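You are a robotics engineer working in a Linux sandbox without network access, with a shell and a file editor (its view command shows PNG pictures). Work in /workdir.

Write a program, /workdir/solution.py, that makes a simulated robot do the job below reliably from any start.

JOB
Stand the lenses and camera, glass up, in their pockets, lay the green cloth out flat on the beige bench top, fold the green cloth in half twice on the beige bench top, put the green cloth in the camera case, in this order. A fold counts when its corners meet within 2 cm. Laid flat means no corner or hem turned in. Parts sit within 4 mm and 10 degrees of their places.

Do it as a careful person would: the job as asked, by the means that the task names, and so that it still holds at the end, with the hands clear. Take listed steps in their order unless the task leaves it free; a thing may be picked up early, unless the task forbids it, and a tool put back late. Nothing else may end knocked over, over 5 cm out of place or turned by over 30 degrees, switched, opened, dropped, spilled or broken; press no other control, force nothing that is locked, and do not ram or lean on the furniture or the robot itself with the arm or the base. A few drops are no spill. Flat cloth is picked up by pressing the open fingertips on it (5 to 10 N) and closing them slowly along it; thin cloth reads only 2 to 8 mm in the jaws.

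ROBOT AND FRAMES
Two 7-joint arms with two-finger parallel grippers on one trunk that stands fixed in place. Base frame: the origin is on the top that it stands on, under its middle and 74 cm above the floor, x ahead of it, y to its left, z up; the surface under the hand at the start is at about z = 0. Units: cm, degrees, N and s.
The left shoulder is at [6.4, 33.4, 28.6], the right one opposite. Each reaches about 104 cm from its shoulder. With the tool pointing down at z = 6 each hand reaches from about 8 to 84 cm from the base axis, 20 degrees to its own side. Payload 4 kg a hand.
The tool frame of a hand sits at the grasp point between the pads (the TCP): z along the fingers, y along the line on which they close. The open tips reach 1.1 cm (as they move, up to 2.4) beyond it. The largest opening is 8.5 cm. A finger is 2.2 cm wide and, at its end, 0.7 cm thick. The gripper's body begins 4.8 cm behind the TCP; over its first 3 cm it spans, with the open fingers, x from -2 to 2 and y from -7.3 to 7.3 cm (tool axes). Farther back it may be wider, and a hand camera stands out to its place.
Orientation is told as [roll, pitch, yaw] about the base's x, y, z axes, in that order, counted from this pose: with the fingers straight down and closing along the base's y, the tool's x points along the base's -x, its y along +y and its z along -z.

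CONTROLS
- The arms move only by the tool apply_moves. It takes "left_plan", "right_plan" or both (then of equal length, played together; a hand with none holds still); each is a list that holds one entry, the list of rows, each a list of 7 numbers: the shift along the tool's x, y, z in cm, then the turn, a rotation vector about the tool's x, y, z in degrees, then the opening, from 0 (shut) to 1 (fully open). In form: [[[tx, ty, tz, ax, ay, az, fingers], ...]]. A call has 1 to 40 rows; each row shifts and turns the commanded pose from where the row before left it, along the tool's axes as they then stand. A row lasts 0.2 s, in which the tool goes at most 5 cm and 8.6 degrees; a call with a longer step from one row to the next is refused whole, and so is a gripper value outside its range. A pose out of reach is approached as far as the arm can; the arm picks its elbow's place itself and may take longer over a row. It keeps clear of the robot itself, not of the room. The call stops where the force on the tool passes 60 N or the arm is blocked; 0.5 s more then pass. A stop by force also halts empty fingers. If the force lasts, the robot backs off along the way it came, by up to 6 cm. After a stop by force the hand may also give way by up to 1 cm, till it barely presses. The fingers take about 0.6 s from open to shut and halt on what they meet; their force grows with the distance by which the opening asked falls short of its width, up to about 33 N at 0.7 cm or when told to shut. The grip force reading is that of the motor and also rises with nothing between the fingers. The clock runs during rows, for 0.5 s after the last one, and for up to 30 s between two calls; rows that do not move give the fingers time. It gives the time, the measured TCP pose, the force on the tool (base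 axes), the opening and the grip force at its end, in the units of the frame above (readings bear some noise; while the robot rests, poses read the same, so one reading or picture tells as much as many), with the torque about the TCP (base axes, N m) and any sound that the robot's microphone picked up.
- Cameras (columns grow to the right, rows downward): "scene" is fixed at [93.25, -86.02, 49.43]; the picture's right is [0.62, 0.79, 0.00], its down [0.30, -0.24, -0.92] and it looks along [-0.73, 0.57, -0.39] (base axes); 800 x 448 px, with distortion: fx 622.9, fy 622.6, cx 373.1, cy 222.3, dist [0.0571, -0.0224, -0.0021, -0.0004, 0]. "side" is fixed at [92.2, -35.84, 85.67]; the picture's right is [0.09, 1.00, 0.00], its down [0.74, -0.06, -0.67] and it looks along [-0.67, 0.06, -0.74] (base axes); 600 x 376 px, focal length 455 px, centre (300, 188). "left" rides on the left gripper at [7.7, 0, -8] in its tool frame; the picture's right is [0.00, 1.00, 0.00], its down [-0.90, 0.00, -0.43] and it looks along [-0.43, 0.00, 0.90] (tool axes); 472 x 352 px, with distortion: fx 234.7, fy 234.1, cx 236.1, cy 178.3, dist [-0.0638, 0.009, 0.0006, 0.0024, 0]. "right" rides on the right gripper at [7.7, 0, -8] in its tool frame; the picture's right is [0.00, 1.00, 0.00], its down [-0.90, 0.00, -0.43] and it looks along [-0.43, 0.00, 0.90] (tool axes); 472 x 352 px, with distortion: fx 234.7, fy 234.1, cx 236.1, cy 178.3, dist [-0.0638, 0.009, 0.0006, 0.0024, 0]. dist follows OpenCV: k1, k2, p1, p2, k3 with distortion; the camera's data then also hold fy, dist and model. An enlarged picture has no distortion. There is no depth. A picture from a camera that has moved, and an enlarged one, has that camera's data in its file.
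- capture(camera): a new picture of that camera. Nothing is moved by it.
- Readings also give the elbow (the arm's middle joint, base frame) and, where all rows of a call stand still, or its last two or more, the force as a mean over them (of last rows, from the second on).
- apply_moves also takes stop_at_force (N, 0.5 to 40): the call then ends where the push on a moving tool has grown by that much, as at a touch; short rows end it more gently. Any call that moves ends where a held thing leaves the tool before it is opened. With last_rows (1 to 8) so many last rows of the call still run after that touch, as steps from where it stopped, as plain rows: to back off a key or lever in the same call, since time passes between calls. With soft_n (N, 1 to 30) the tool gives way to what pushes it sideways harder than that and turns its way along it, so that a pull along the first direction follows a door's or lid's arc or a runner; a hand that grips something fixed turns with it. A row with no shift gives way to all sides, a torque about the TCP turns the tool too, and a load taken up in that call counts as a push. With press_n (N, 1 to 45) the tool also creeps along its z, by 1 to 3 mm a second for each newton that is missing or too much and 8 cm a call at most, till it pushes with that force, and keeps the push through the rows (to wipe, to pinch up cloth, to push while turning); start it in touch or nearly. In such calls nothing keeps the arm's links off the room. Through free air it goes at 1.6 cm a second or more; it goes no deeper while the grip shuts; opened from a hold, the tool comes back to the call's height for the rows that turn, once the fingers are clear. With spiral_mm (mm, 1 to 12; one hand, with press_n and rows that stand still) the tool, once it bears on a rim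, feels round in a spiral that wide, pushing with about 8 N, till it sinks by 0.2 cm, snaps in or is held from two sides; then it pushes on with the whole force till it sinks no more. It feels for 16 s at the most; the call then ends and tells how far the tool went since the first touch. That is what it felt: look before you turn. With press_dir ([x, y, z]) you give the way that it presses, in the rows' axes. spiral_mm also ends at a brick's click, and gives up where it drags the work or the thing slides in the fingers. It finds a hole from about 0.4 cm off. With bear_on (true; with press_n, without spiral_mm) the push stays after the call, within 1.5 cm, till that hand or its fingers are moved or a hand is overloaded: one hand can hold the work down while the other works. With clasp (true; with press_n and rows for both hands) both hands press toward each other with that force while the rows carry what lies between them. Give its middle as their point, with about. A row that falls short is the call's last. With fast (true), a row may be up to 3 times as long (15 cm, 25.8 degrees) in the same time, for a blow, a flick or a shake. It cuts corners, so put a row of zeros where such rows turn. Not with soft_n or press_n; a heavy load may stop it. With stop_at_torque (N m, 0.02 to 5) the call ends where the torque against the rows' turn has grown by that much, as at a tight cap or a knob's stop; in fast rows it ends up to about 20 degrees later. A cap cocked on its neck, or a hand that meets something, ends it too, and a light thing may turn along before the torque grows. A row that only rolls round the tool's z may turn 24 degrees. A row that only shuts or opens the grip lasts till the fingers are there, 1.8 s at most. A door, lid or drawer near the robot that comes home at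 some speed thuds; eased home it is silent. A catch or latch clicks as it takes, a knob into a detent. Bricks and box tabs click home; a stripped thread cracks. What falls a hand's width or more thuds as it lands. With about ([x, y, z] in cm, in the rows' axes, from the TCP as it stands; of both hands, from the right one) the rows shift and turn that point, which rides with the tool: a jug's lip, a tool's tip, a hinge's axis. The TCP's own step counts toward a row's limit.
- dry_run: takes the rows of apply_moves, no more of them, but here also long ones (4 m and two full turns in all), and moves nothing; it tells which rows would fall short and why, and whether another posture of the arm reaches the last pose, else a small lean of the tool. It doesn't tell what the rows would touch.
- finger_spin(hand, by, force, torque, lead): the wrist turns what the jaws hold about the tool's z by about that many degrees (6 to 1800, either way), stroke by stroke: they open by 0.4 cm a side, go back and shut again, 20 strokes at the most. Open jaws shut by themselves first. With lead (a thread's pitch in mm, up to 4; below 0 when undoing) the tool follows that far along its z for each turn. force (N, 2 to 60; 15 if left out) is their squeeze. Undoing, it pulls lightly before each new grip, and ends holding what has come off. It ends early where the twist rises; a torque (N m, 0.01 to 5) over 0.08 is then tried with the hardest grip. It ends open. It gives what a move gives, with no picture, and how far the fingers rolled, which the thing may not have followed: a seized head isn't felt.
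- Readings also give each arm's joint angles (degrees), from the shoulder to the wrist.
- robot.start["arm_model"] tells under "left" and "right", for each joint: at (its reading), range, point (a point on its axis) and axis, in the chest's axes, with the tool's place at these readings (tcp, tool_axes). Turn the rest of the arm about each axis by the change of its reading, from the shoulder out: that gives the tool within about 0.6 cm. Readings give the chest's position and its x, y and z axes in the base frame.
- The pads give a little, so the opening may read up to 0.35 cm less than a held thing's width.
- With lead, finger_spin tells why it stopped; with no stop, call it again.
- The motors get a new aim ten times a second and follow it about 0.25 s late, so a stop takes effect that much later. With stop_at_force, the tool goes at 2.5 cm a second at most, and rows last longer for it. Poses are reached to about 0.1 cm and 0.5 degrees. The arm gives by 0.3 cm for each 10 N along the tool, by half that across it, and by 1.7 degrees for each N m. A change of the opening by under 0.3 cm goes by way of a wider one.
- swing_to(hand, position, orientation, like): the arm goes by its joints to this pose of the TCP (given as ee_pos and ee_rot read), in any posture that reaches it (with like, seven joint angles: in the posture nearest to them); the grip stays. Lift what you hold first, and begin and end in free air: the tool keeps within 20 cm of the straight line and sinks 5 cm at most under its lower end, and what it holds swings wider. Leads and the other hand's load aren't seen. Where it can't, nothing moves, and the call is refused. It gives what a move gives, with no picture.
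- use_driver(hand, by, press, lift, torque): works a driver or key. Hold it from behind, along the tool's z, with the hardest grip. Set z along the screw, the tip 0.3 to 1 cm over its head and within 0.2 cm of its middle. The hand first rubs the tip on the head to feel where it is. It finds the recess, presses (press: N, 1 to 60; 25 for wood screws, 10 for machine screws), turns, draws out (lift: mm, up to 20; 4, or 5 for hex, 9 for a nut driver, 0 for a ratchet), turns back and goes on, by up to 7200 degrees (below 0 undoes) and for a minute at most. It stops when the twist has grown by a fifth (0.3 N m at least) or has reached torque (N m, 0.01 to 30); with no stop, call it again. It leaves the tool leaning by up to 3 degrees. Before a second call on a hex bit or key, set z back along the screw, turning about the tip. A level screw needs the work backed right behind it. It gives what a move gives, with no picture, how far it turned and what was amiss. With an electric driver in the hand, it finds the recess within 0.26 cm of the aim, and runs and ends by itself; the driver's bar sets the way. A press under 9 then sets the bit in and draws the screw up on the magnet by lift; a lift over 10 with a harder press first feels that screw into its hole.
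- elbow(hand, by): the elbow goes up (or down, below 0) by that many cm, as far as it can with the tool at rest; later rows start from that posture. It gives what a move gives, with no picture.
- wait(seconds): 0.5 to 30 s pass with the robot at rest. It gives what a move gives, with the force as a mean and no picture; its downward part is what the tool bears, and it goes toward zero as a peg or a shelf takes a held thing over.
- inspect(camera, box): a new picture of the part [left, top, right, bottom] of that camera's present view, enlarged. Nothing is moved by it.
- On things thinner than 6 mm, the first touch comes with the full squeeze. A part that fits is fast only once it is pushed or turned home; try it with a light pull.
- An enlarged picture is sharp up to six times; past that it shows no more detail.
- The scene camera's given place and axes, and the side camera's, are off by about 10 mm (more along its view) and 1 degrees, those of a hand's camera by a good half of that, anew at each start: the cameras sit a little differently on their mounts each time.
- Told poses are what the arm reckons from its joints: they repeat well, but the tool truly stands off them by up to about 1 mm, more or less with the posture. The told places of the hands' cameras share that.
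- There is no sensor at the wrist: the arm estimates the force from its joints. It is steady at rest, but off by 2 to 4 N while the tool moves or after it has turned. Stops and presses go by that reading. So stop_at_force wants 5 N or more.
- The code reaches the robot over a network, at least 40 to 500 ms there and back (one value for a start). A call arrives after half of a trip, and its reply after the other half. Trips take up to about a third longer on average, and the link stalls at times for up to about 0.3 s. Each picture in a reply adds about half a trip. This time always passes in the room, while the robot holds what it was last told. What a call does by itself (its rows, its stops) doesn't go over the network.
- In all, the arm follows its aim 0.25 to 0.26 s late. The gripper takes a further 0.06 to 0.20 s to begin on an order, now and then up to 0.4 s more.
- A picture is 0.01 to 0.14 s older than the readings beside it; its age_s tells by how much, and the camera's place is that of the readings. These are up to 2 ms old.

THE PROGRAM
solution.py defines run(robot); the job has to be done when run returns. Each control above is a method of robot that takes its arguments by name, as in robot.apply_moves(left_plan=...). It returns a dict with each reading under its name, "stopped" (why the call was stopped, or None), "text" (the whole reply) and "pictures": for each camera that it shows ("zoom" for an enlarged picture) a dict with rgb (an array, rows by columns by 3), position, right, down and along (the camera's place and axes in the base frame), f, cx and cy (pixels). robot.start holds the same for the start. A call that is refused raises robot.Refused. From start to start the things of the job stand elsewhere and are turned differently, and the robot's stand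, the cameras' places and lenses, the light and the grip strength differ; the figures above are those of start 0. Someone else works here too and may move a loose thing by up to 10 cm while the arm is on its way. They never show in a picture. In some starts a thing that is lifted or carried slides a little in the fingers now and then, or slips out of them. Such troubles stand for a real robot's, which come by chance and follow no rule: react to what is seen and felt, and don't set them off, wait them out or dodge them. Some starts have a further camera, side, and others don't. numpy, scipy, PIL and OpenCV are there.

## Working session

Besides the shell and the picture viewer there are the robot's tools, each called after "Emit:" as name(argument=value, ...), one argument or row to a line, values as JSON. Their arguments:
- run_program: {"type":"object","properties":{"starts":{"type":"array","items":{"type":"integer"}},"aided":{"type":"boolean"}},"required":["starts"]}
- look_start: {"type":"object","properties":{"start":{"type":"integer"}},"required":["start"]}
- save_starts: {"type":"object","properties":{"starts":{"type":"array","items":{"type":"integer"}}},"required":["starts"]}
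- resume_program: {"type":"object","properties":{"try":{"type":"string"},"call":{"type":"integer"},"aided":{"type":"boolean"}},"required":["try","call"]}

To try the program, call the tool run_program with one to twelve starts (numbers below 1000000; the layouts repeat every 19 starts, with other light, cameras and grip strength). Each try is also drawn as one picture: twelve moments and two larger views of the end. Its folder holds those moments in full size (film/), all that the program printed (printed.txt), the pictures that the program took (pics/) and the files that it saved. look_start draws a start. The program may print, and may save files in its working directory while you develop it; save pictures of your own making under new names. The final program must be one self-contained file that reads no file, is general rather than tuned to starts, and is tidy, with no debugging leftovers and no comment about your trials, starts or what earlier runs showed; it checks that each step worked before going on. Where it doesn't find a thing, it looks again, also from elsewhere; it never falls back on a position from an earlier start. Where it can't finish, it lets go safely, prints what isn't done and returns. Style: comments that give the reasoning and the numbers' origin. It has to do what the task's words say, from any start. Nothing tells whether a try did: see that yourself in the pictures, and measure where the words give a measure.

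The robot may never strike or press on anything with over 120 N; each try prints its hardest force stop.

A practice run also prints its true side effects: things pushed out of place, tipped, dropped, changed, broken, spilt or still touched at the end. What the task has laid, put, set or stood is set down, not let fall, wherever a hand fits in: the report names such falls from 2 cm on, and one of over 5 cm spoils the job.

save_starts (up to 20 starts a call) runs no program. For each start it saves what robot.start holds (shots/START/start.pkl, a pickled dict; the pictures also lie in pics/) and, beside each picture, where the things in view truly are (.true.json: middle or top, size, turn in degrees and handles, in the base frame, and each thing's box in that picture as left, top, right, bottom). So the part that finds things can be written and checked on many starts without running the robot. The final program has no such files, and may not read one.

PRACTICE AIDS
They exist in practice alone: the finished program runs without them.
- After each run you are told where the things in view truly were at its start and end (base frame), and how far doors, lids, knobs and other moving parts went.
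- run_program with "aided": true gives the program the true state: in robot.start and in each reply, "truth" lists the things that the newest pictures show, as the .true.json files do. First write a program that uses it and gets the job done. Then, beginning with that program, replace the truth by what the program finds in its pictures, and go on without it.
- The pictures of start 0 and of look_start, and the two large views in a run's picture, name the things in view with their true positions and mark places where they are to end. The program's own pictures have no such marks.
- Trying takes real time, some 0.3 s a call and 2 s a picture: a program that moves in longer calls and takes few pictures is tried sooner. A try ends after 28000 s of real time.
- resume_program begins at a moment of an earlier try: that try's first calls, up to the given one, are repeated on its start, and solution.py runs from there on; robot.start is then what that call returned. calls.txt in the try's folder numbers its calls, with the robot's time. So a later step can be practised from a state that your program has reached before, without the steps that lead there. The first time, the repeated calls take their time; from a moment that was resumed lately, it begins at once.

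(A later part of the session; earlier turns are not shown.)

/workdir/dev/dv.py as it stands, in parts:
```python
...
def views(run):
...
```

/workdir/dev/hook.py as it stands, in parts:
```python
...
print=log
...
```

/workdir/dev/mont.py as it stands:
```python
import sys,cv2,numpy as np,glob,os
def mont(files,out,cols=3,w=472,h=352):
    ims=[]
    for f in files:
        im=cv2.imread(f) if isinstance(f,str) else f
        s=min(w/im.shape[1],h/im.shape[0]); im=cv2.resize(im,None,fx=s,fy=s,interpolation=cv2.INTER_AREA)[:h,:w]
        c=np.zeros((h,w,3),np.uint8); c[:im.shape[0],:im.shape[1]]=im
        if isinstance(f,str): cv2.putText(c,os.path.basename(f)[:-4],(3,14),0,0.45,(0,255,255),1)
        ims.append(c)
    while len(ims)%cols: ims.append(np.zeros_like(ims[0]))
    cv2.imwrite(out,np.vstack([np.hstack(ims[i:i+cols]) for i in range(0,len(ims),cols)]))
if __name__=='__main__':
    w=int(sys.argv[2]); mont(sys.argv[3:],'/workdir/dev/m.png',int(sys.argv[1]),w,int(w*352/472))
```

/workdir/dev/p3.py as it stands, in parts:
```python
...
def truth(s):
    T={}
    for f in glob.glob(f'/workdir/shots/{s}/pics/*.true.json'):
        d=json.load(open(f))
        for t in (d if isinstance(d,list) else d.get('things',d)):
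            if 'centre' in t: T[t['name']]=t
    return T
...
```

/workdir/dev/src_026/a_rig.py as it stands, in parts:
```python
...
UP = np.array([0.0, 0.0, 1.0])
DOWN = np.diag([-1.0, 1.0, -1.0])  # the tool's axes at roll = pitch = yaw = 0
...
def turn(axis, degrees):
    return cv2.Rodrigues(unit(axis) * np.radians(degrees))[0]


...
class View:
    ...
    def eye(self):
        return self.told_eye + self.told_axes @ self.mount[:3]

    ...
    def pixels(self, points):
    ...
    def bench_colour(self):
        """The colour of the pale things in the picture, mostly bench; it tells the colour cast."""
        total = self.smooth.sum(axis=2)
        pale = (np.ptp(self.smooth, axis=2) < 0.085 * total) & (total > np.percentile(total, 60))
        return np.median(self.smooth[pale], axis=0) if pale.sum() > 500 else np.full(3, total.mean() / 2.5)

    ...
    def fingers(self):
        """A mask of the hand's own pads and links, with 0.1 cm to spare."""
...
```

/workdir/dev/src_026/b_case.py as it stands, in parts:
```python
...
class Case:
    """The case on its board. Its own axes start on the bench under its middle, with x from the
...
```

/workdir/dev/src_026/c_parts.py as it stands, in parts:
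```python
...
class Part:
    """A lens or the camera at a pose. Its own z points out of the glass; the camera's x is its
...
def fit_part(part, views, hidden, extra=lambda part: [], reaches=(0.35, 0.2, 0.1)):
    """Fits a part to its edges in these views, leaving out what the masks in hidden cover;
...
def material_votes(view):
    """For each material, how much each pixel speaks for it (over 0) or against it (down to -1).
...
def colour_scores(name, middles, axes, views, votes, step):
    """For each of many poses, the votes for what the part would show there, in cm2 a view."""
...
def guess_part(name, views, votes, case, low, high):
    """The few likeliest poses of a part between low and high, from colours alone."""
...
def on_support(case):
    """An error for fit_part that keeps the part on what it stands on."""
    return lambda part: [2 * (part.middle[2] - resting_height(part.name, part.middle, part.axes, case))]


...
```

```bash
cd /workdir; cat dev/hook.py; cat dev/resbase.py; cat dev/mock.py; cat dev/mk.sh; sed -n 1,80p runs/026_start177/log.txt | cut -c1-260
```

```text
# ---- dev instrumentation
import time as _t, pickle as _pk
np.set_printoptions(precision=2,suppress=True,linewidth=200)
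_T0=_t.time(); _N=[0]; _TR={}; _V=[0]
def log(*a):
    with open('log.txt','a') as f: f.write(' '.join(str(x) for x in a)+'\n')
print=log
def trace(*a):
    if a[0]=="HANG": return getattr(a[1],"hanging",lambda:0)()
    log(*a)
_call=Rig.call
def _c(self,name,**k):
    try: r=_call(self,name,**k)
    except Trouble as e:
        log('   ! REFUSED',e); raise
    _N[0]+=1
    for t in r.get('truth',[]):
        if 'centre' in t: _TR[t['name']]=t
    if name not in('capture','inspect','dry_run'):
        hs=[h for h in HANDS if h+'_plan' in k or k.get('hand')==h]
        log('   #%d %.0fs/%.0f %s'%(_N[0],self.state['clock'],_t.time()-_T0,name[:5]),*['%s %s F%s w%.2f g%.0f el%s j%.0f'%(h[0],np.round(self.pose(h)[0],2),np.round(self.force(h)),self.width(h),self.state[h+'_gripper_force'],np.round(self.state[h+'_elbow']),self.state[h+'_joint angles'][2]) for h in hs],(r['stopped'] or '')[:110],*[l for l in r['text'].split('\n') if not l.startswith(('left','right','clock','chest','stopped'))])
    return r
Rig.call=_c
_look=Rig.look
def _l(self,hand,points=None):
    v=_look(self,hand,points); _V[0]+=1; v.n=_V[0]
    pic=dict(next(iter(self.state['pictures'].values())))
    cv2.imwrite('v%03d.png'%v.n,pic.pop('rgb')[:,:,::-1])
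    with open('views.pkl','ab') as f: _pk.dump(dict(n=v.n,pic=pic,hand=hand,pose={h:self.pose(h) for h in HANDS},width={h:self.width(h) for h in HANDS},mount=self.mount[hand].copy(),truth=dict(_TR),call=_N[0]),f)
    log('   view',v.n,hand,'#%d'%_N[0])
    return v
Rig.look=_l
def snap(rig,cam='side'):
    if cam in rig.robot.start['pictures']: rig.call('capture',camera=cam)
def cl():
    t=_TR.get('green cloth')
    if t: log('CLOTH',t['own_corners'],t['top_z'],t['lies_open'],{k:v for k,v in t.items() if k not in('name','centre','corners','own_corners','top_z','lies_open')} or '')
    return t
_LAY={0: [27.1, -67.5], 1: [28.1, -77.1], 2: [24.6, -73.0], 3: [23.2, -37.6], 4: [26.1, -71.9], 5: [21.8, -78.6], 6: [28.1, -74.6], 7: [28.6, -42.7], 8: [22.5, -44.7], 9: [24.8, -38.3], 10: [24.9, -75.2], 11: [27.0, -72.6], 12: [28.9, -43.8], 13: [28.2, -78.8], 14: [22.5, -39.7], 15: [24.3, -77.2], 16: [18.4, -73.6], 17: [23.0, -74.4], 18: [18.5, -43.6]}
def layout():
    c=_TR['green cloth']['centre'][:2]
    return min(_LAY,key=lambda k:length(np.subtract(_LAY[k],c)))

class _R:
    def __init__(s,robot): s._r=robot; s.start=dict(robot.start); s.Refused=robot.Refused
    def __getattr__(s,n): return getattr(s._r,n)
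_FIX={}; _Z=[0]
def zoom(rig,p,half=20,cam=None,tag=''):
    cam=cam or 'scene'
    if cam not in _FIX:
        try: _FIX[cam]=rig.call('capture',camera=cam)['pictures'][cam]
        except Trouble: _FIX[cam]=None
    c=_FIX[cam]
    if c is None: return
    d=np.asarray(p,float)-c['position']; z=d@c['along']; u=c['f']*(d@c['right'])/z+c['cx']; v=c['f']*(d@c['down'])/z+c['cy']; h=half*c['f']/z
    H,W=c['rgb'].shape[:2]; h=min(h,H/1.4-1); u=np.clip(u,h,W-h); v=np.clip(v,.7*h,H-.7*h)
    r=rig.call('inspect',camera=cam,box=[int(u-h),int(v-.7*h),int(u+h),int(v+.7*h)])
    _Z[0]+=1; cv2.imwrite('z%02d_%s.png'%(_Z[0],tag),r['pictures']['zoom']['rgb'][:,:,::-1]); log('   zoom',_Z[0],tag); cl()
def resumed(robot):
    key=np.r_[robot.start['right_ee_pos'],robot.start['left_ee_pos']]
    for t in robot.start.get('truth',[]):
        if 'centre' in t: _TR[t['name']]=t
    cc=_TR['green cloth']['centre']
    e=min(_RES,key=lambda e:length(key-e[2])+length(np.subtract(cc,e[5])))
    log('RESUMED',e[0],e[1],length(key-e[2]),length(np.subtract(cc,e[5]))); cl()
    r=_R(robot); r.start['pictures']=dict(robot.start['pictures']); r.start['pictures']['left']=robot.capture(camera='left')['pictures']['left']; _N[0]=e[1]+1
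    rig=Rig(r); scene=Scene(rig); scene.case=Case(*e[4])
    for h in HANDS: rig.mount[h][:]=e[3][h]
    v=rig.first_view['right']
    return e[0],rig,scene,Outline(v,cloth_rim(v))
_run=run
def run(robot):
    import traceback
    try: go(robot)
    except SystemExit: pass
    except Exception: log('EXC',traceback.format_exc())
def report(f,name,stage):
    f.stage=stage; o=f.survey(); t=cl(); c,g=o.corners(); k=np.array(t['own_corners'])
    D=np.sort(length(k[:,None]-k),axis=1)
    log('SURVEY',name,'->',f.judge(o),'miss %.1f'%(D[:,1].max() if stage==FLAT else D.max()),'area %.0f'%o.area,'gaps',g,'sides',length(c-np.roll(c,-1,0)),'wav %.2f'%o.waviness(c),c[:,:2].round(1).tolist())
    return o
# kinematic stand-in: checks that the cloth code runs, and its strain / clearance along every row
import sys,os; os.chdir('/tmp')
src=open('/workdir/solution.py').read(); exec(compile(src,'solution.py','exec'))
import builtins; P=builtins.print
CY=float(sys.argv[1]); LAY=int(sys.argv[2]); layout=lambda:LAY
def log(*a):
    if str(a[0]).startswith(('EXC','Look','VARI','END','SURV','The','Not','All')) or len(sys.argv)>3: P(*a[:4] if a[0]=='SURVEY' else a)
print=log
class R:
    class Refused(Exception): pass
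    def __init__(s):
        s.p={'left':(np.array([33,41,36.]),tool_axes(190)),'right':(np.array([33,-54,36.]),tool_axes(140))}; s.w={h:8.5 for h in HANDS}
        pic=dict(rgb=np.zeros((352,472,3),np.uint8),f=235,cx=236,cy=176); s.pics={'left':pic,'right':pic,'zoom':pic}; s.start=s.st(); s.n=0
    def st(s):
        d=dict(stopped=None,text='',clock=0,pictures=s.pics)
        for h in HANDS: d.update({h+'_ee_pos':s.p[h][0],h+'_ee_rot':Rotation.from_matrix(s.p[h][1]@DOWN).as_euler('xyz',degrees=True),h+'_width':max(s.w[h],.25),h+'_force':np.zeros(3),h+'_elbow':[0,0,99],h+'_joint angles':[0]*7,h+'_gripper_force':30})
        return d
    def capture(s,**k): return s.st()
    inspect=capture
    def apply_moves(s,**k):
        n=len(next(v for a,v in k.items() if a.endswith('plan'))[0]); worst={h:0 for h in HANDS}; gap=99; room=99; s.n+=1; q={}
        for i in range(n):
            for h in HANDS:
                if h+'_plan' in k:
                    r=np.array(k[h+'_plan'][0][i]); p,a=s.p[h]; assert length(r[:3])<=5 and length(r[3:6])<=8.6,r
                    s.p[h]=p+a@r[:3],a@turn(r[3:6],length(r[3:6])); s.w[h]=r[6]*8.5
                    if strain(h,*s.p[h])>worst[h]: worst[h]=strain(h,*s.p[h]); q[h]=(s.p[h][0].round(),np.round(posture(h,*s.p[h])) if worst[h]<9 else None)
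                    pts=posed(hand_skin(round(s.w[h],1)),s.p[h]); room=min(room,REL.room(pts+99*np.outer(pts[:,0]>58,UP),0.2))
            B=[arm_balls(h,*s.p[h],s.w[h]) for h in HANDS]; G=length(B[0][0][:,None]-B[1][0])-B[0][1][:,None]-B[1][1]
            if G.min()<gap: gap=G.min(); i0,i1=np.unravel_index(G.argmin(),G.shape); where=(int(i0),B[0][0][i0].round(),int(i1),B[1][0][i1].round(),s.p['left'][0].round(),lean_and_yaw(s.p['left'][1])[0].round())
        for h in HANDS:
            if h+'_plan' in k and s.w[h]==0 and abs(sum(r[5] for r in k[h+'_plan'][0]))>60: P('  roll',s.n,h,round(sum(r[5] for r in k[h+'_plan'][0])))
        if max(worst.values())>1.02 or gap<2 or room<-0.1:
            import traceback
            P('  !',s.n,[f.name for f in traceback.extract_stack()[3:-4]][-4:],{h:(round(w,2),*q[h]) for h,w in worst.items() if w>1.02},'gap %.1f room %.1f'%(gap,room),where if gap<2 else '')
        return s.st()
Rig.look=_look
def gb(self):
    global REL
    self.case=Case(36.5,CY,0); self.parts={n:self.seat(n) for n in SHAPES}; REL=self.relief()
Scene.get_bearings=gb; Scene.check_pockets=Scene.measure_case=lambda s,h:s.travel(h,viewpoint(h,s.case.strip().mean(0),27,15,180)); Stowing.run=lambda s:None
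front_edge=lambda *a:57.5
Outline.shift_in=lambda *a:np.zeros(3)
class FV:
    size=np.array([9999,9999])
    def on_plane(s,r,z): return np.c_[r-200,np.zeros(len(r))]
def poly(c):
    c=np.array(c,float)[:,:2]; return Outline(FV(),np.vstack([np.linspace(a,b,int(length(b-a)*10),endpoint=False) for a,b in zip(c,np.roll(c,-1,0))])+200)
S=dict(n=0,poly=[(15,CY-70),(30,CY-72),(40,CY-60),(22,CY-56)])
_rel=Fingers.release
def rel(self,hands,*a,**k):
    l,r=self.tip('left'),self.tip('right'); u=unit(at_height(r-l,0)); w=np.cross(UP,u); S['n']+=1; n=S['n']; m=(l+r)/2
    if len(hands)==1 and n>1: m=r; u=heading(-90); w=heading(0)
    W,D=(35.1,33) if n==2 else (35.1,35.1) if n<4 else (35.1,17.4) if n==4 else (17.4,17.2)
    if n not in(5,6): S['poly']=[l,r,l+20*u+27*w] if n==1 else [m+a*W/2*u+(b*D-1.6)*w for a,b in ((-1,0),(1,0),(1,1),(-1,1))]
    _rel(self,hands,*a,**k)
Fingers.release=rel
_see=Folding.see; Folding.outline_in=lambda *a:None
def see(self,hand,m,d):
    _see(self,hand,m,d)
    if hand=='left': t=self.fingers.tip('right'); return poly([t,t+(21,4,0),t+(27,12,0),t+(18,15,0)])
    return poly(S['poly'])
Folding.see=see
if hasattr(Fingers,'slide'):
    _sl=Fingers.slide
    def sl(self,o,spot,across,shift,turned):
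        _sl(self,o,spot,across,shift,turned); S['poly']=[spot+shift+turn(UP,turned)@(at_height(q,0)-spot) for q in S['poly']]
    Fingers.slide=sl
    def cb(self,hand,*a):
        y=self.left_y; S['poly']=[(38.5,y),(38.5,y-17.5),(56,y-17.5),(56,y)]
        return np.array([56,y-17.5*(hand=='right'),0])
    Folding.corner_below=cb
Folding.spin=False; _j=Folding.judge
def jj(self,o):
    s=_j(self,o); self.forced=True; return s
Folding.judge=jj
if hasattr(Fingers,'turn_round'):
    _tr=Fingers.turn_round
    def tr(self,o,g): _tr(self,o,g); S['poly']=[g+24.8*heading(45+90*k) for k in range(4)]; S['n']=3
    Fingers.turn_round=tr
_tp=Folding.top_reaches; top_face=lambda v:np.array([[1,1]])
Folding.top_reaches=lambda *a:_tp(*a) or True
zoom=lambda *a,**k:None
cl=lambda:dict(own_corners=np.zeros((4,3)))
Folding.ROUNDS=7
run(R())
#!/bin/bash
# mk.sh "CY LAY" "CY LAY" [from-pattern]
export OMP_NUM_THREADS=1; cd /workdir/dev
(python3 mock.py $1 v >/tmp/m0.txt 2>&1) & (python3 mock.py $2 v >/tmp/m1.txt 2>&1); wait
for f in /tmp/m0.txt /tmp/m1.txt; do grep -v "^   #" $f | sed -E 's/^take.*\} /take /; s/np.float64//g; s/array//g' | cut -c1-260 | grep -v "^pinch\|^tail\|^apex\|^HELD\|^stret\|^take\|^beyond\|^clamp\|roll" | sed '/SURVEY pack/q' | sed -n "/${3:-SURVEY}/,\$p"; echo; done
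VARIANT 6
   #1 9s/11 swing r [ 39.97 -45.04  40.01] F[ 4.  1. -3.] w8.51 g0 el[ 10. -35.  70.] j3 
   #2 18s/25 swing l [43.02 12.01 39.98] F[0. 1. 4.] w8.51 g0 el[16. 28. 69.] j-1 
   #3 19s/28 apply l [43.02 12.   39.97] F[-0.  1.  3.] w8.51 g0 el[16. 28. 69.] j-1 
   view 1 left #4
   #5 24s/37 apply l [32.95 41.04 35.9 ] F[-0. -0.  3.] w8.51 g0 el[ 2. 34. 71.] j19 
   #6 28s/46 apply r [25.89 -9.09 18.96] F[ 2. -0. -2.] w4.03 g0 el[ 15. -29.  70.] j-23 
   view 2 right #7
   view 3 right #8
   #9 34s/64 apply r [25.72 -7.13 27.72] F[ 3.  1. -3.] w4.03 g0 el[ 10. -32.  70.] j-40 
   view 4 right #10
   view 5 right #11
   #12 40s/78 apply r [23.95 -7.66 19.  ] F[-0. -0. -1.] w4.03 g0 el[ 20. -31.  68.] j-57 
   #13 41s/83 elbow r [23.96 -7.68 19.01] F[-1.  0.  0.] w4.03 g0 el[ 16. -29.  69.] j-37 
   view 6 right #14
   view 7 right #15
calibrated right [36.53 -9.03 -0.08] 0.9603053435114504 [ 0.01 -0.15  0.12  0.43  0.07 -0.17]
   #16 50s/100 apply r [ 32.96 -53.97  35.97] F[ 1.  1. -3.] w8.51 g0 el[  9. -35.  71.] j16 
   #17 57s/111 apply l [24.01 -9.44 18.93] F[-1.  0.  1.] w3.96 g0 el[19. 17. 65.] j-26 
   view 8 left #18
   view 9 left #19
   #20 62s/122 apply l [22.98 -4.56 27.26] F[0. 1. 2.] w3.96 g0 el[ 9. 30. 71.] j-13 
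   view 10 left #21
   view 11 left #22
   #23 68s/135 apply l [25.94 -8.58 19.05] F[-1.  1.  3.] w3.96 g0 el[15. 16. 66.] j5 
   view 12 left #24
   view 13 left #25
calibrated left [36.46 -8.96 -0.16] 0.9504504504504504 [-0.54 -0.29 -0.59  0.09 -0.03  0.02]
   #26 73s/147 apply l [38.61 17.53 24.89] F[-0. -0.  2.] w8.48 g0 el[ 8. 32. 71.] j20 
   view 14 left #27
   #28 77s/156 apply l [45.74 14.55 24.88] F[1. 1. 3.] w8.48 g0 el[22. 26. 67.] j12 
   view 15 left #29
   #30 82s/164 apply l [39.95  8.14 25.01] F[0. 1. 1.] w8.48 g0 el[19. 25. 68.] j-7 
   view 16 left #31
found {'blue camera': (array([55.42,  5.83,  2.04]), 1), 'gold lens': (array([33.16, 14.67,  1.24]), 91), 'black lens': (array([51.52, 14.77,  1.49]), 90), 'silver lens': (array([44.51, 14.43,  1.91]), 1)}
shift silver lens left 5.0852866840656095 0 5.800000000000001 [ 24.84 -17.33   3.6 ]
   #32 98s/210 apply l [44.51 14.37  7.38] F[-1.  1.  2.] w5.83 g0 el[25. 17. 63.] j24 
   view 17 left #33
close [44.61 14.45  2.04] [0.09 0.02 0.13] 0.2619988193224775 0.9166666666666666
   #34 101s/216 apply l [44.61 14.46  4.32] F[ 1. -0.  0.] w5.83 g0 el[27. 17. 61.] j21 
   #35 103s/219 apply l [44.58 14.47  4.34] F[ 1. -0.  1.] w3.60 g22 el[27. 16. 61.] j21 
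   #36 108s/228 apply l [33.91 -2.8   9.07] F[ 2. -0. -0.] w2.45 g0 el[22. 15. 63.] j-4 stopped in row 18 (left hand): the held thing left the tool; the commanded pose is now the measured one
Looking again: stopped in row 18 (left hand): the held thing left the tool; the commanded pose is now the measured one
   #37 109s/230 apply l [33.94 -2.78  9.08] F[ 1. -0. -0.] w3.92 g0 el[22. 15. 63.] j-3 
   #38 111s/233 apply l [33.96 -2.75 17.16] F[ 1. -0. -0.] w3.92 g0 el[19. 19. 66.] j-4 
   #39 112s/234 apply l [33.96 -2.78 19.17] F[ 1. -2. -1.] w8.51 g0 el[19. 19. 66.] j-5 
   #40 115s/239 apply l [26.53 -4.99 20.39] F[ 2. -1. -1.] w8.51 g0 el[15. 24. 69.] j-8 
   view 18 left #41
case [36.44 -8.98 -0.05] 1.0
   #42 119s/247 apply l [29.66  2.74 24.46] F[ 2. -2.  0.] w8.51 g0 el[ 7. 32. 71.] j6 
   view 19 left #43
   #44 123s/254 apply l [39.72  0.14 24.59] F[ 0. -1.  1.] w8.51 g0 el[22. 24. 67.] j-2 
   view 20 left #45
   #46 128s/262 apply l [34.43 -8.09 24.95] F[ 2. -1. -1.] w8.51 g0 el[24. 16. 63.] j-18 
   view 21 left #47
found {'gold lens': (array([33.2 , 14.8 ,  1.16]), 90), 'black lens': (array([51.46, 14.63,  1.67]), 89)}
   #48 143s/295 apply l [38.51 17.39 25.02] F[ 1. -1. -0.] w8.51 g0 el[ 9. 32. 71.] j14 
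   view 22 left #49
   #50 147s/303 apply l [45.66 14.7  24.92] F[ 0. -1.  2.] w8.51 g0 el[21. 27. 67.] j8 
   view 23 left #51
   #52 152s/310 apply l [39.89  8.15 24.99] F[ 1. -1. -0.] w8.51 g0 el[19. 25. 68.] j-11 
   view 24 left #53
found {'gold lens': (array([33.2 , 14.8 ,  1.16]), 90), 'black lens': (array([51.46, 14.63,  1.67]), 89), 'blue camera': (array([55.39,  5.83,  1.99]), 4)}
   #54 163s/330 apply l [31.95 -0.91 23.22] F[ 0. -0. -1.] w8.51 g0 el[ 8. 30. 70.] j4 
   view 25 left #55
   #56 167s/337 apply l [44.4  -5.96 24.56] F[1. 0. 0.] w8.51 g0 el[29. 22. 62.] j-19 
   view 26 left #57
   #58 172s/344 apply l [ 38.82 -14.29  24.86] F[ 1. -1. -2.] w8.51 g0 el[29. 11. 56.] j-29 
   #59 174s/347 elbow l [ 38.83 -14.28  24.89] F[ 1. -1. -0.] w8.51 g0 el[27. 10. 57.] j-18 
   view 27 left #60
found {'gold lens': (array([33.2 , 14.8 ,  1.16]), 90), 'black lens': (array([51.46, 14.63,  1.67]), 89), 'blue camera': (array([55.39,  5.83,  1.99]), 4)}
   #61 184s/362 apply l [34.56 37.85 24.94] F[ 1. -0.  0.] w8.51 g0 el[ 5. 34. 71.] j29 
   view 28 left #62
   #63 189s/371 apply l [41.48 33.07 24.99] F[ 1. -0.  0.] w8.51 g0 el[16. 31. 69.] j20 
   view 29 left #64
   #65 194s/379 apply l [34.63 28.2  24.96] F[ 2. -1. -0.] w8.51 g0 el[ 6. 34. 71.] j4 
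   view 30 left #66
found {'gold lens': (array([33.2 , 14.8 ,  1.16]), 90), 'black lens': (array([51.46, 14.63,  1.67]), 89), 'blue camera': (array([55.39,  5.83,  1.99]), 4)}
   #67 200s/394 apply l [32.98 41.09 36.05] F[ 2. -2. -1.] w8.51 g0 el[ 2. 34. 70.] j16 
   #68 206s/402 apply r [ 36.34 -29.19  24.91] F[ 1. -1. -2.] w8.51 g0 el[  7. -34.  71.] j-10 
```

```bash
cd /workdir/dev; cat > u40.py <<'EOF'
from dv import *
V=views('026_start177')
print(V[21].truth['silver lens'], V[27].truth['silver lens'])
ims=[]
for n in (19,20,21,25,26,27):
    v=V[n]; c=np.array(V[27].truth['silver lens']['centre']); uv=v.pixels(c)
    x,y=uv.round().astype(int); im=cv2.copyMakeBorder(v.rgb[:,:,::-1],50,50,50,50,0)[y+10:y+90,x+10:x+90]
    ims.append(cv2.resize(im,None,fx=5,fy=5,interpolation=cv2.INTER_CUBIC))
cv2.imwrite('m.png',np.vstack([np.hstack(ims[:3]),np.hstack(ims[3:])]))
case=Case(36.44,-8.98,-0.05)
for ns in ((19,20,21),(25,26,27)):
    vs=[V[n] for n in ns]; name='silver lens'
    hidden=[v.fingers() for v in vs]; votes=[material_votes(v) for v in vs]
    for g in guess_part(name,vs,votes,case,(8,-23),(58,10)):
        part,share=fit_part(g,vs,hidden,on_support(case),(0.35,0.2))
        print(g.middle,round(g.tilt),part.middle,round(part.tilt),round(share,2),colour_scores(name,part.middle[None],part.axes,vs,votes,0.3))
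    for ax in (np.eye(3),DOWN):
        g=Part(name,V[27].truth['silver lens']['centre'],ax); part,share=fit_part(g,vs,hidden,on_support(case),(0.35,0.2))
        print('T',part.middle,round(part.tilt),round(share,2),colour_scores(name,part.middle[None],part.axes,vs,votes,0.3))
EOF
python3 u40.py
```

```text
{'name': 'silver lens', 'centre': [37.1, -0.6, 3.1], 'size': [3.6, 3.6, 3.8], 'yaw': 0.0, 'tilt': 90, 'foot_top_z': [0.6, 5.6]} {'name': 'silver lens', 'centre': [37.1, -0.6, 3.1], 'size': [3.6, 3.6, 3.8], 'yaw': 0.0, 'tilt': 90, 'foot_top_z': [0.6, 5.6]}
[57.65 -3.3   2.4 ] 44 [57.62 -3.25  2.4 ] 41 0.08 [-0.9]
[58.97 -6.76  2.34] 61 [58.98 -6.8   2.34] 61 0.03 [-0.81]
[58.44 -0.23  2.41] 45 [58.47 -0.3   2.41] 44 0.0 [-0.93]
[57.53 -2.4   2.46] 136 [57.58 -2.52  2.46] 138 0.15 [-0.06]
[58.31 -2.66  2.45] 135 [57.79 -2.71  2.45] 135 0.23 [-0.02]
[58.27 -2.73  2.46] 135 [57.78 -2.73  2.46] 135 0.18 [-0.03]
[58.42 -2.09  2.44] 135 [57.88 -2.18  2.44] 135 0.2 [-0.02]
[57.88 -3.    2.45] 137 [57.63 -3.04  2.45] 138 0.13 [-0.05]
T [37.01 -0.64  3.17] 5 0.48 [-8.27]
T [36.98 -0.67  3.21] 175 0.55 [-5.54]
[55.9   3.54  2.32] 22 [55.98  3.62  2.22] 22 0.36 [0.8]
[54.79  7.58  2.4 ] 45 [54.75  7.5   2.42] 44 0.27 [1.07]
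[ 19.49 -21.95   2.32] 23 [ 19.54 -22.18   2.19] 29 0.11 [-3.36]
[56.03  3.72  2.32] 22 [56.11  3.78  2.18] 24 0.31 [0.68]
[54.87  8.87  2.28] 66 [54.96  8.87  2.24] 64 0.21 [1.05]
[54.81  9.39  2.15] 74 [54.62  9.49  2.1 ] 75 0.28 [0.81]
[55.07  8.96  2.28] 66 [55.16  8.81  2.28] 64 0.27 [1.05]
[26.19 -1.84  5.16] 120 [26.26 -1.84  5.28] 125 0.3 [-2.91]
T [37.04 -0.63  3.18] 3 0.45 [-9.15]
T [37.04 -0.63  3.16] 175 0.46 [-6.82]
```

View /workdir/dev/m.png

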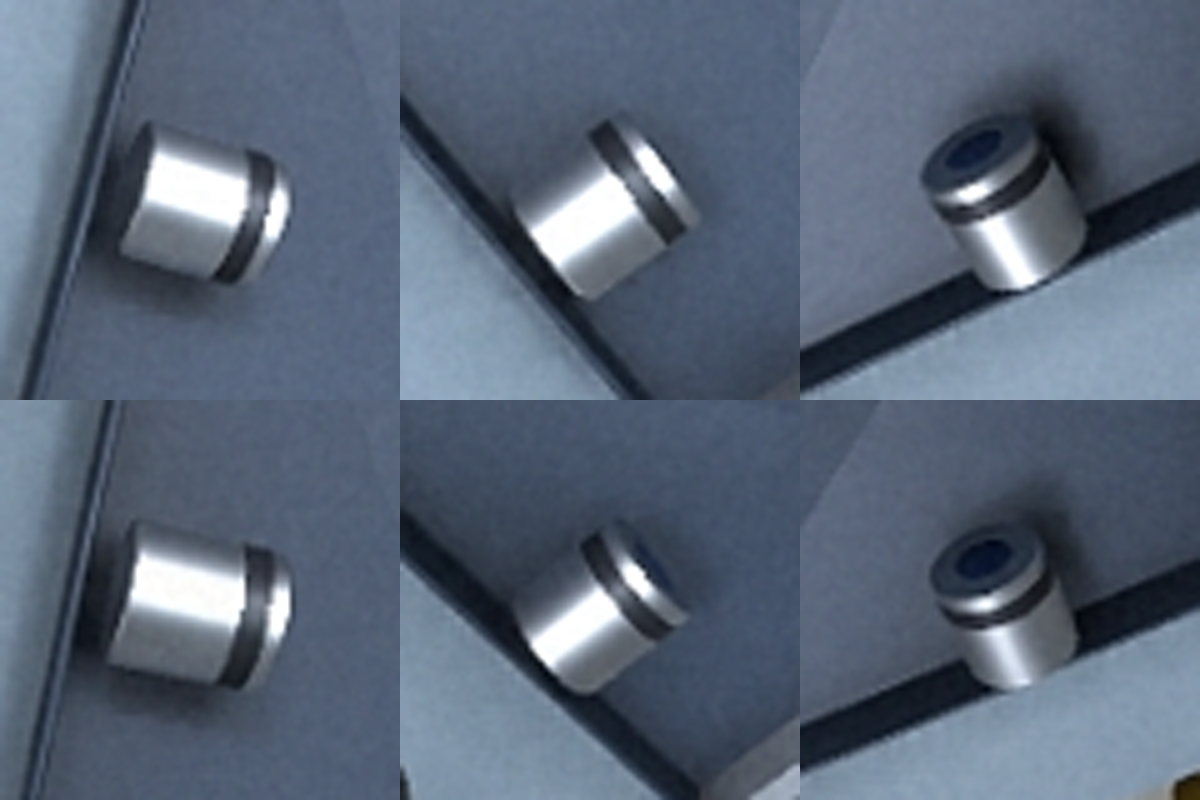

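```bash
cd /workdir/dev; cat > u40.py <<'EOF'
from dv import *
V=views('026_start177')
ims=[]
case=Case(36.44,-8.98,-0.05)
for ns in ((19,20,21),(25,26,27)):
    vs=[V[n] for n in ns]; name='silver lens'
    hidden=[v.fingers() for v in vs]; votes=[material_votes(v) for v in vs]
    for v,vt in zip(vs,votes):
        print(v.bench_colour())
        ims.append(np.vstack([v.rgb[:,:,::-1],cv2.cvtColor(np.clip(128+120*vt[4],0,255).astype(np.uint8),cv2.COLOR_GRAY2BGR)]))
    g=Part(name,V[27].truth['silver lens']['centre'],turn(UP,-90)@turn([0,1,0],90)); part,share=fit_part(g,vs,hidden,on_support(case),(0.35,0.2))
    print('T',part.middle,round(part.tilt),round(share,2),colour_scores(name,part.middle[None],part.axes,vs,votes,0.3),[colour_scores(name,part.middle[None],part.axes,[v],[t],0.3) for v,t in zip(vs,votes)])
cv2.imwrite('m.png',np.hstack(ims[:3]))
EOF
python3 u40.py; ls; grep -l find_parts *.py
```

```text
[214.55 216.91 218.66]
[201.9  204.07 204.25]
[184.81 187.16 190.8 ]
T [37.03 -0.57  3.04] 90 0.84 [-0.92] [array([-2.84]), array([-0.4]), array([0.48])]
[194.96 197.46 198.86]
[202.6  205.62 205.72]
[185.93 187.53 189.23]
T [37.04 -0.51  3.05] 90 0.85 [-1.45] [array([-1.57]), array([-3.32]), array([0.52])]
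b.sh
base0.py
c1.pkl
c1.py
c2.py
c3.py
c4.py
c5.py
c6.py
c7.py
cal6.pkl
cam.py
dv.py
e1.py
e2.py
ed.py
exp1.py
exp10.py
exp11.py
exp12.py
exp13.py
exp14.py
exp15.py
exp16.py
exp17.py
exp18.py
exp2.py
exp3.py
exp4.py
exp5.py
exp6.py
exp7.py
exp8.py
exp9.py
h_cloth_011.py
hook.py
keys.sh
m.png
m1.png
m2.png
mk.sh
mock.py
mont.py
p0.py
p1.py
p2.py
p3.py
p4.py
p5.py
p6.py
parts6.pkl
q1.py
q2.py
q3.py
q4.py
res.py
resbase.py
restab.py
s.sh
scene0.png
scene1.png
side0.png
side1.png
src_017
src_018
src_019
src_020
src_022
src_023
src_024
src_025
src_026
sum.py
t.py
t1.py
t2.py
t3.py
t4.py
t5.py
t6.py
t7.py
t8.py
t9.py
u1.py
u10.py
u11.py
u12.py
u13.py
u14.py
u15.py
u16.py
u17.py
u18.py
u19.py
u2.py
u20.py
u21.py
u22.py
u23.py
u24.py
u25.py
u26.py
u27.py
u28.py
u29.py
u3.py
u30.py
u31.py
u32.py
u33.py
u34.py
u35.py
u36.py
u37.py
u38.py
u39.py
u4.py
u40.py
u41.py
u42.py
u5.py
u6.py
u7.py
u8.py
u9.py
v1.py
v2.py
w1.py
p2.py
p4.py
p6.py
```

View /workdir/dev/m.png

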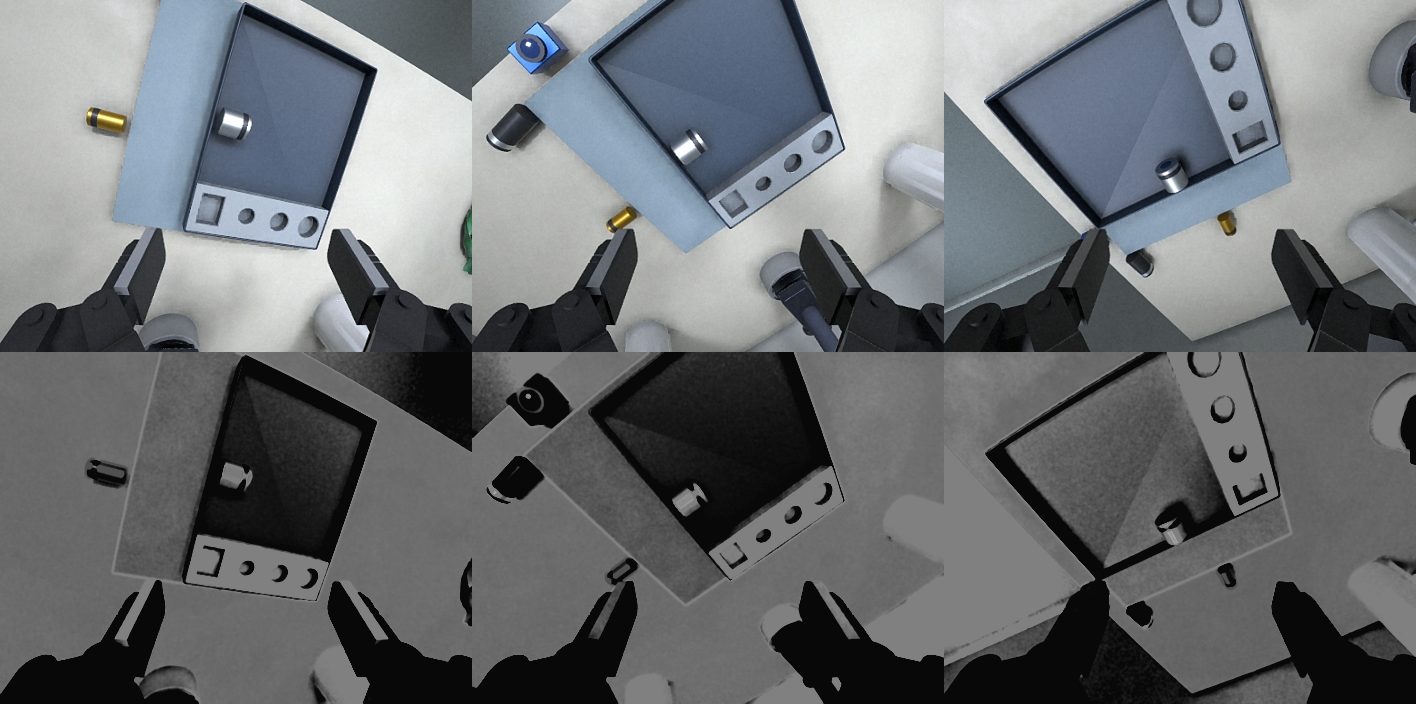

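```bash
cd /workdir/dev; cat p6.py; grep -l "^found" ../runs/*/log.txt | sed 's/.*runs.//; s/.log.txt//' | tr '\n' ' '; cat ed.py
```

```text
from dv import *
import re
from multiprocessing import Pool
def job(d):
    run=os.path.basename(d); V=views(run); L=open(d+'/log.txt').read().split('\n'); ns=[]; out=[]; k=0
    for l in L:
        if l.startswith('calibrated left'): case=Case(*map(float,re.search(r'\[(.*?)\]',l)[1].split()))
        if l.startswith('   view'): ns.append(int(l.split()[1]))
        if l.startswith('found'):
            k+=1
            vs=[V[n] for n in ns[-3:]]; spot=case.to_base([*((4, 22), (2, 0), (0, 42), (2, -25), (-14, 15))[k-1],2]); low,high=(max(spot[0]-26,8),spot[1]-20),(58,spot[1]+20)
            f=find_parts(SHAPES,vs,case,low,high)
            out.append(f'{run} {k} '+' | '.join('%s d%.1f t%.0f'%(n[:4],length(f[n].middle-vs[-1].truth[n]['centre']),f[n].tilt) if n in f else 'NONE' for n in SHAPES))
        if l.startswith('shift') or k==5: break
    return '\n'.join(out)
ds=[d for a in sys.argv[1:] for d in sorted(glob.glob('/workdir/runs/'+a))]
for o in Pool(2).imap(job,ds): print(o)
009_start13 009_start22 009_start23 009_start25 009_start26 009_start27 009_start28 009_start29 009_start31 009_start33 009_start34 009_start37 010_start13 010_start22 010_start23 010_start25 010_start26 010_start27 010_start28 010_start29 010_start31 010_start33 010_start34 010_start37 018_start62 018_start63 018_start64 018_start65 018_start66 018_start67 018_start68 018_start69 018_start70 018_start71 018_start72 018_start73 019_start62 019_start65 023_start124 023_start125 023_start126 023_start127 023_start128 023_start129 023_start130 023_start135 023_start136 023_start138 023_start139 023_start142 026_start171 026_start172 026_start173 026_start174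 026_start175 026_start176 026_start177 026_start181 026_start182 026_start183 026_start184 026_start185 def sub(f,pairs):
    f='/workdir/'+(f if '/' in f else 'src/'+f); s=open(f).read()
    for a,b in pairs:
        assert s.count(a)==1,(f,a,s.count(a))
        s=s.replace(a,b)
    open(f,'w').write(s)
def between(f,a,b,new):
    f='/workdir/'+(f if '/' in f else 'src/'+f); s=open(f).read(); i=s.index(a); j=s.index(b,i); open(f,'w').write(s[:i]+new+s[j:])
```

```bash
cd /workdir/runs; for s in 172 173 182; do echo == $s; grep -E "^tail|got at|^Trouble|^Look|^apex|^SURVEY" 026_start$s/log.txt | sed 's/np.float64//g; s/array//g' | cut -c1-150 | head -24; done; cat 02[3-6]*/log.txt | grep "^tail" | sed -E 's/.*\[ *([-0-9.]+) *, *([-0-9.]+).*inward=np.float64\(([-0-9.]+)\).*angle=np.float64\(([-0-9.]+).*/\1 \2 \3 \4/' | awk '{printf "(%.0f,%.0f,%.0f,%.0f) ",$1,$2,$3,$4}'
```

```text
== 172
SURVEY heap -> 0 miss 22.0 area 293 gaps [3.13 1.   4.13 1.36] sides [24.48 14.6  32.91  6.33] wav 4.08 [[30.6, -60.3], [18.9, -81.8], [27.8, -93.4], 
tail Tip(place=([ 60.78, -40.15,   0.  ]), inward=(164.1563083029722), angle=(110.31519962997237))
tail Tip(place=([ 58.29, -41.58,   0.  ]), inward=(176.30606484352742), angle=(80.71230908354622))
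tail Tip(place=([ 54.1 , -43.03,   0.  ]), inward=(177.5626312758314), angle=(79.98934407894961))
tail Tip(place=([ 50.02, -44.31,   0.  ]), inward=(178.25913562928656), angle=(79.89942416604629))
Trouble: the cloth can't be got at.
tail Tip(place=([ 48.48, -44.18,   0.  ]), inward=(184.03129199896804), angle=(80.58266085991156))
Trouble: the fingers get no firm hold of the cloth.
Looking again: the cloth's tail can't be got hold of.
SURVEY shake_out -> 0 miss 18.2 area 216 gaps [0.36 0.6  1.85 0.88] sides [12.11 12.56 18.25 19.91] wav 2.01 [[29.2, -36.0], [22.9, -46.3], [30.6, -56
tail Tip(place=([ 58.03, -28.61,   0.  ]), inward=(219.73974704404068), angle=(130.28522722694424))
tail Tip(place=([ 57.49, -32.56,   0.  ]), inward=(202.74162514557824), angle=(93.42261952114117))
tail Tip(place=([ 53.97, -33.9 ,   0.  ]), inward=(203.15914002600582), angle=(96.96568437131025))
tail Tip(place=([ 49.53, -35.46,   0.  ]), inward=(203.12525042583545), angle=(98.79725528454176))
apex Tip(place=([ 53.91, -44.86,   0.  ]), inward=(183.04167049588864), angle=(100.74180314596006)) 26.42057483200385
SURVEY shake_out -> 1 miss 49.8 area 1256 gaps [0.45 0.05 0.42 0.21] sides [35.36 35.64 35.35 35.87] wav 0.66 [[18.5, -23.3], [19.1, -58.6], [54.8, -5
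SURVEY halve -> 2 miss 0.4 area 640 gaps [0.42 0.35 0.54 0.19] sides [35.82 18.55 36.09 17.92] wav 0.80 [[43.5, -22.4], [15.1, -44.2], [26.2, -59.1], 
SURVEY quarter -> 3 miss 1.5 area 329 gaps [0.36 0.06 0.75 0.03] sides [18.76 18.15 17.87 17.95] wav 0.43 [[38.4, -23.6], [36.5, -42.2], [54.5, -44.0]
SURVEY pack -> 4 miss 1.2 area 329 gaps [0.9  0.21 0.11 0.3 ] sides [17.98 17.76 18.4  18.6 ] wav 0.54 [[30.5, 0.7], [30.8, -17.3], [48.6, -18.0], [49
== 173
SURVEY heap -> 0 miss 21.0 area 317 gaps [2.26 0.27 3.67 0.66] sides [29.13 12.24 30.33  2.27] wav 5.29 [[34.7, -58.2], [15.3, -79.9], [24.2, -88.3], 
tail Tip(place=([ 61.21, -39.14,   0.  ]), inward=(178.8078798822596), angle=(64.17583383264679))
tail Tip(place=([ 56.37, -41.62,   0.  ]), inward=(178.44054761215412), angle=(62.104652361355136))
tail Tip(place=([ 52.31, -43.33,   0.  ]), inward=(179.04354554401502), angle=(63.786804233174905))
Trouble: the cloth can't be got at.
tail Tip(place=([ 48.17, -44.85,   0.  ]), inward=(180.3141715068612), angle=(63.0862192735033))
apex Tip(place=([ 54.97, -44.21,   0.  ]), inward=(187.9813252284444), angle=(98.74031677294728)) 26.63916520109958
SURVEY shake_out -> 0 miss 49.1 area 1234 gaps [1.15 0.44 0.12 0.2 ] sides [35.09 35.06 35.18 35.17] wav 0.66 [[20.3, -22.8], [18.8, -57.8], [53.8, -6
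SURVEY lay_again -> 0 miss 48.9 area 1228 gaps [0.04 0.95 0.4  0.86] sides [33.92 35.86 35.33 35.68] wav 1.21 [[19.0, -24.2], [19.1, -58.1], [54.9, -5
SURVEY lay_again -> 1 miss 49.5 area 1233 gaps [0.65 0.87 0.2  0.3 ] sides [34.79 35.65 35.08 36.04] wav 1.14 [[18.4, -24.4], [21.5, -59.0], [57.1, -5
SURVEY halve -> 2 miss 1.2 area 630 gaps [0.31 0.26 0.2  0.39] sides [35.27 17.87 35.83 17.77] wav 0.62 [[43.9, -22.8], [16.0, -44.4], [26.7, -58.7], 
SURVEY quarter -> 0 miss 1.6 area 324 gaps [0.35 0.2  0.29 0.44] sides [18.21 17.75 18.48 17.87] wav 0.31 [[36.0, -24.3], [37.2, -42.5], [54.9, -41.9]
tail Tip(place=([ 43.33, -25.73,   0.  ]), inward=(221.45896022385222), angle=(112.69529535105303))
apex Tip(place=([ 53.99, -48.6 ,   0.  ]), inward=(173.73085502637377), angle=(101.45163240139829)) 29.247221645500474
SURVEY shake_out -> 0 miss 49.5 area 1229 gaps [1.63 0.52 0.38 0.6 ] sides [35.28 35.5  35.62 33.35] wav 2.02 [[21.7, -24.6], [14.8, -59.2], [50.0, -6
SURVEY lay_again -> 0 miss 49.5 area 1215 gaps [0.25 0.43 0.4  0.71] sides [34.05 35.5  35.39 35.3 ] wav 1.14 [[21.9, -25.6], [19.0, -59.6], [54.3, -6
== 182
SURVEY heap -> 0 miss 19.0 area 298 gaps [1.65 0.18 1.3  0.93] sides [24.17  8.51 28.64  7.86] wav 3.93 [[31.3, -58.3], [18.4, -78.7], [23.1, -85.8], 
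tail Tip(place=([ 61.29, -40.31,   0.  ]), inward=(172.15720292179614), angle=(53.651112571327616))
tail Tip(place=([ 56.1 , -42.79,   0.  ]), inward=(169.58130352114992), angle=(59.291000597320505))
tail Tip(place=([ 52.41, -43.92,   0.  ]), inward=(171.34881894762637), angle=(60.74483287426165))
Trouble: the cloth can't be got at.
tail Tip(place=([ 48.15, -45.33,   0.  ]), inward=(174.22148977010505), angle=(61.75309422896561))
Trouble: the cloth can't be got at.
tail Tip(place=([ 45.99, -46.3 ,   0.  ]), inward=(173.12388293112556), angle=(60.16109988234754))
Trouble: the cloth can't be got at.
Looking again: the cloth's tail can't be got hold of.
SURVEY shake_out -> 0 miss 21.7 area 222 gaps [0.19 8.87 0.66 0.83] sides [18.65 22.18 16.88 19.23] wav 3.36 [[29.9, -36.1], [11.8, -40.7], [30.7, -52
tail Tip(place=([ 58.04, -31.99,   0.  ]), inward=(211.28796917326162), angle=(129.93947183369656))
tail Tip(place=([ 59.78, -38.27,   0.  ]), inward=(198.4558659208546), angle=(110.37607932635675))
tail Tip(place=([ 56.53, -39.59,   0.  ]), inward=(198.01654346468507), angle=(97.37662776746615))
tail Tip(place=([ 52.5 , -41.23,   0.  ]), inward=(196.90464776769946), angle=(98.55274512323288))
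apex Tip(place=([ 52.42, -46.81,   0.  ]), inward=(168.31685461117735), angle=(115.79735456048813)) 26.665331192702183
SURVEY shake_out -> 0 miss 47.7 area 630 gaps [2.37 0.05 1.04 1.52] sides [33.49 36.28  0.57 51.59] wav 2.62 [[19.3, -23.6], [18.9, -57.1], [55.0, -60
tail Tip(place=([ 46.35, -27.61,   0.  ]), inward=(218.06585657026375), angle=(113.92790357058715))
Trouble: the fingers get no firm hold of the cloth.
tail Tip(place=([ 39.96, -30.67,   0.  ]), inward=(213.18555475839446), angle=(89.5024847073932))
apex Tip(place=([ 51.07, -41.93,   0.  ]), inward=(188.84214904532195), angle=(98.39466462551049)) 22.53599677730272
SURVEY shake_out -> 0 miss 43.8 area 1035 gaps [0.52 0.56 0.13 0.13] sides [29.56 35.71 30.88 32.3 ] wav 1.10 [[22.2, -24.2], [16.8, -53.3], [52.4, -5
SURVEY turn -> 0 miss 43.6 area 1037 gaps [0.14 0.53 0.38 0.15] sides [31.76 29.84 35.49 30.73] wav 0.69 [[22.1, -28.6], [19.2, -60.2], [48.3, -67.0],
SURVEY lay_again -> 1 miss 50.0 area 1246 gaps [0.4  0.66 0.28 0.38] sides [35.11 35.43 35.65 35.87] wav 0.69 [[21.1, -24.5], [19.8, -59.6], [55.1, -6
(54,-41,174,65) (51,-43,172,66) (48,-43,179,70) (28,-47,182,101) (47,-43,158,114) (43,-35,211,98) (54,-40,180,61) (50,-42,178,61) (43,-30,207,104) (48,-32,210,86) (33,-32,223,100) (41,-23,207,98) (49,-39,190,55) (35,-38,201,103) (52,-34,208,108) (37,-32,195,90) (55,-34,178,83) (52,-35,184,82) (49,-37,188,95) (48,-32,213,97) (29,-44,182,129) (56,-33,204,110) (53,-35,200,112) (50,-36,201,114) (52,-37,206,96) (53,-39,202,85) (49,-41,201,85) (47,-25,197,97) (37,-32,206,108) (52,-23,211,106) (48,-34,203,96) (36,-45,173,102) (51,-43,172,100) (40,-36,223,110) (50,-38,203,87) (41,-42,201,106) (52,-29,207,91) (49,-24,209,98) (47,-25,214,116) (46,-22,220,99) (53,-24,215,106) (49,-26,213,106) (33,-28,216,96) (52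,-30,199,96) (54,-40,177,63) (51,-42,177,66) (35,-34,-135,94) (42,-34,181,97) (53,-41,175,68) (49,-42,179,69) (30,-29,-126,94) (50,-27,219,103) (47,-34,189,68) (37,-32,210,99) (52,-25,206,105) (50,-27,204,110) (48,-36,210,93) (45,-38,210,100) (40,-34,-130,69) (47,-27,203,93) (35,-31,192,113) (57,-22,201,100) (54,-23,197,101) (51,-24,197,98) (51,-37,210,94) (40,-29,-110,82) (47,-38,163,35) (38,-36,211,92) (58,-40,173,101) (54,-41,173,106) (53,-41,172,107) (51,-42,173,108) (46,-38,188,98) (49,-38,201,95) (36,-33,-133,67) (36,-35,203,103) (52,-32,184,90) (55,-32,201,85) (51,-34,200,88) (47,-36,210,107) (46,-34,202,95) (45,-21,208,82) (40,-22,206,80) (37,-23,-131,85) (38,-30,203,94) (59,-28,196,96) (54,-29,199,97) (51,-30,199,100) (49,-25,209,98) (46,-22,-126,77) (47,-22,-104,96) (54,-40,183,89) (50,-41,185,90) (53,-40,191,70) (50,-42,190,71) (48,-36,175,62) (49,-37,196,67) (34,-34,200,100) (55,-33,177,56) (51,-35,179,57) (47,-33,216,96) (53,-37,204,96) (49,-38,209,94) (34,-32,207,99) (46,-22,-119,101) (47,-36,215,94) (51,-26,205,95) (51,-26,218,112) (48,-29,195,88) (34,-35,202,94) (52,-29,203,99) (50,-31,202,91) (52,-28,207,96) (29,-33,213,87) (41,-28,211,101) (57,-34,201,99) (51,-37,199,95) (39,-28,220,108) (58,-30,215,119) (58,-35,202,98) (54,-36,203,100) (51,-38,204,100) (61,-40,164,110) (58,-42,176,81) (54,-43,178,80) (50,-44,178,80) (48,-44,184,81) (58,-29,220,130) (57,-33,203,93) (54,-34,203,97) (50,-35,203,99) (61,-39,179,64) (56,-42,178,62) (52,-43,179,64) (48,-45,180,63) (43,-26,221,113) (55,-29,209,98) (49,-31,211,95) (56,-36,188,90) (50,-39,189,90) (42,-32,-130,93) (38,-37,187,89) (59,-34,195,105) (53,-36,196,97) (60,-39,180,112) (56,-41,184,95) (52,-42,188,97) (42,-32,205,98) (61,-40,172,54) (56,-43,170,59) (52,-44,171,61) (48,-45,174,62) (46,-46,173,60) (58,-32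,211,130) (60,-38,198,110) (57,-40,198,97) (52,-41,197,99) (46,-28,218,114) (40,-31,213,90) (54,-27,206,89) (48,-30,209,89) (58,-37,184,54) (52,-40,187,56) (62,-33,181,72) (57,-35,182,72) (54,-36,181,74) (49,-37,186,76) 
```

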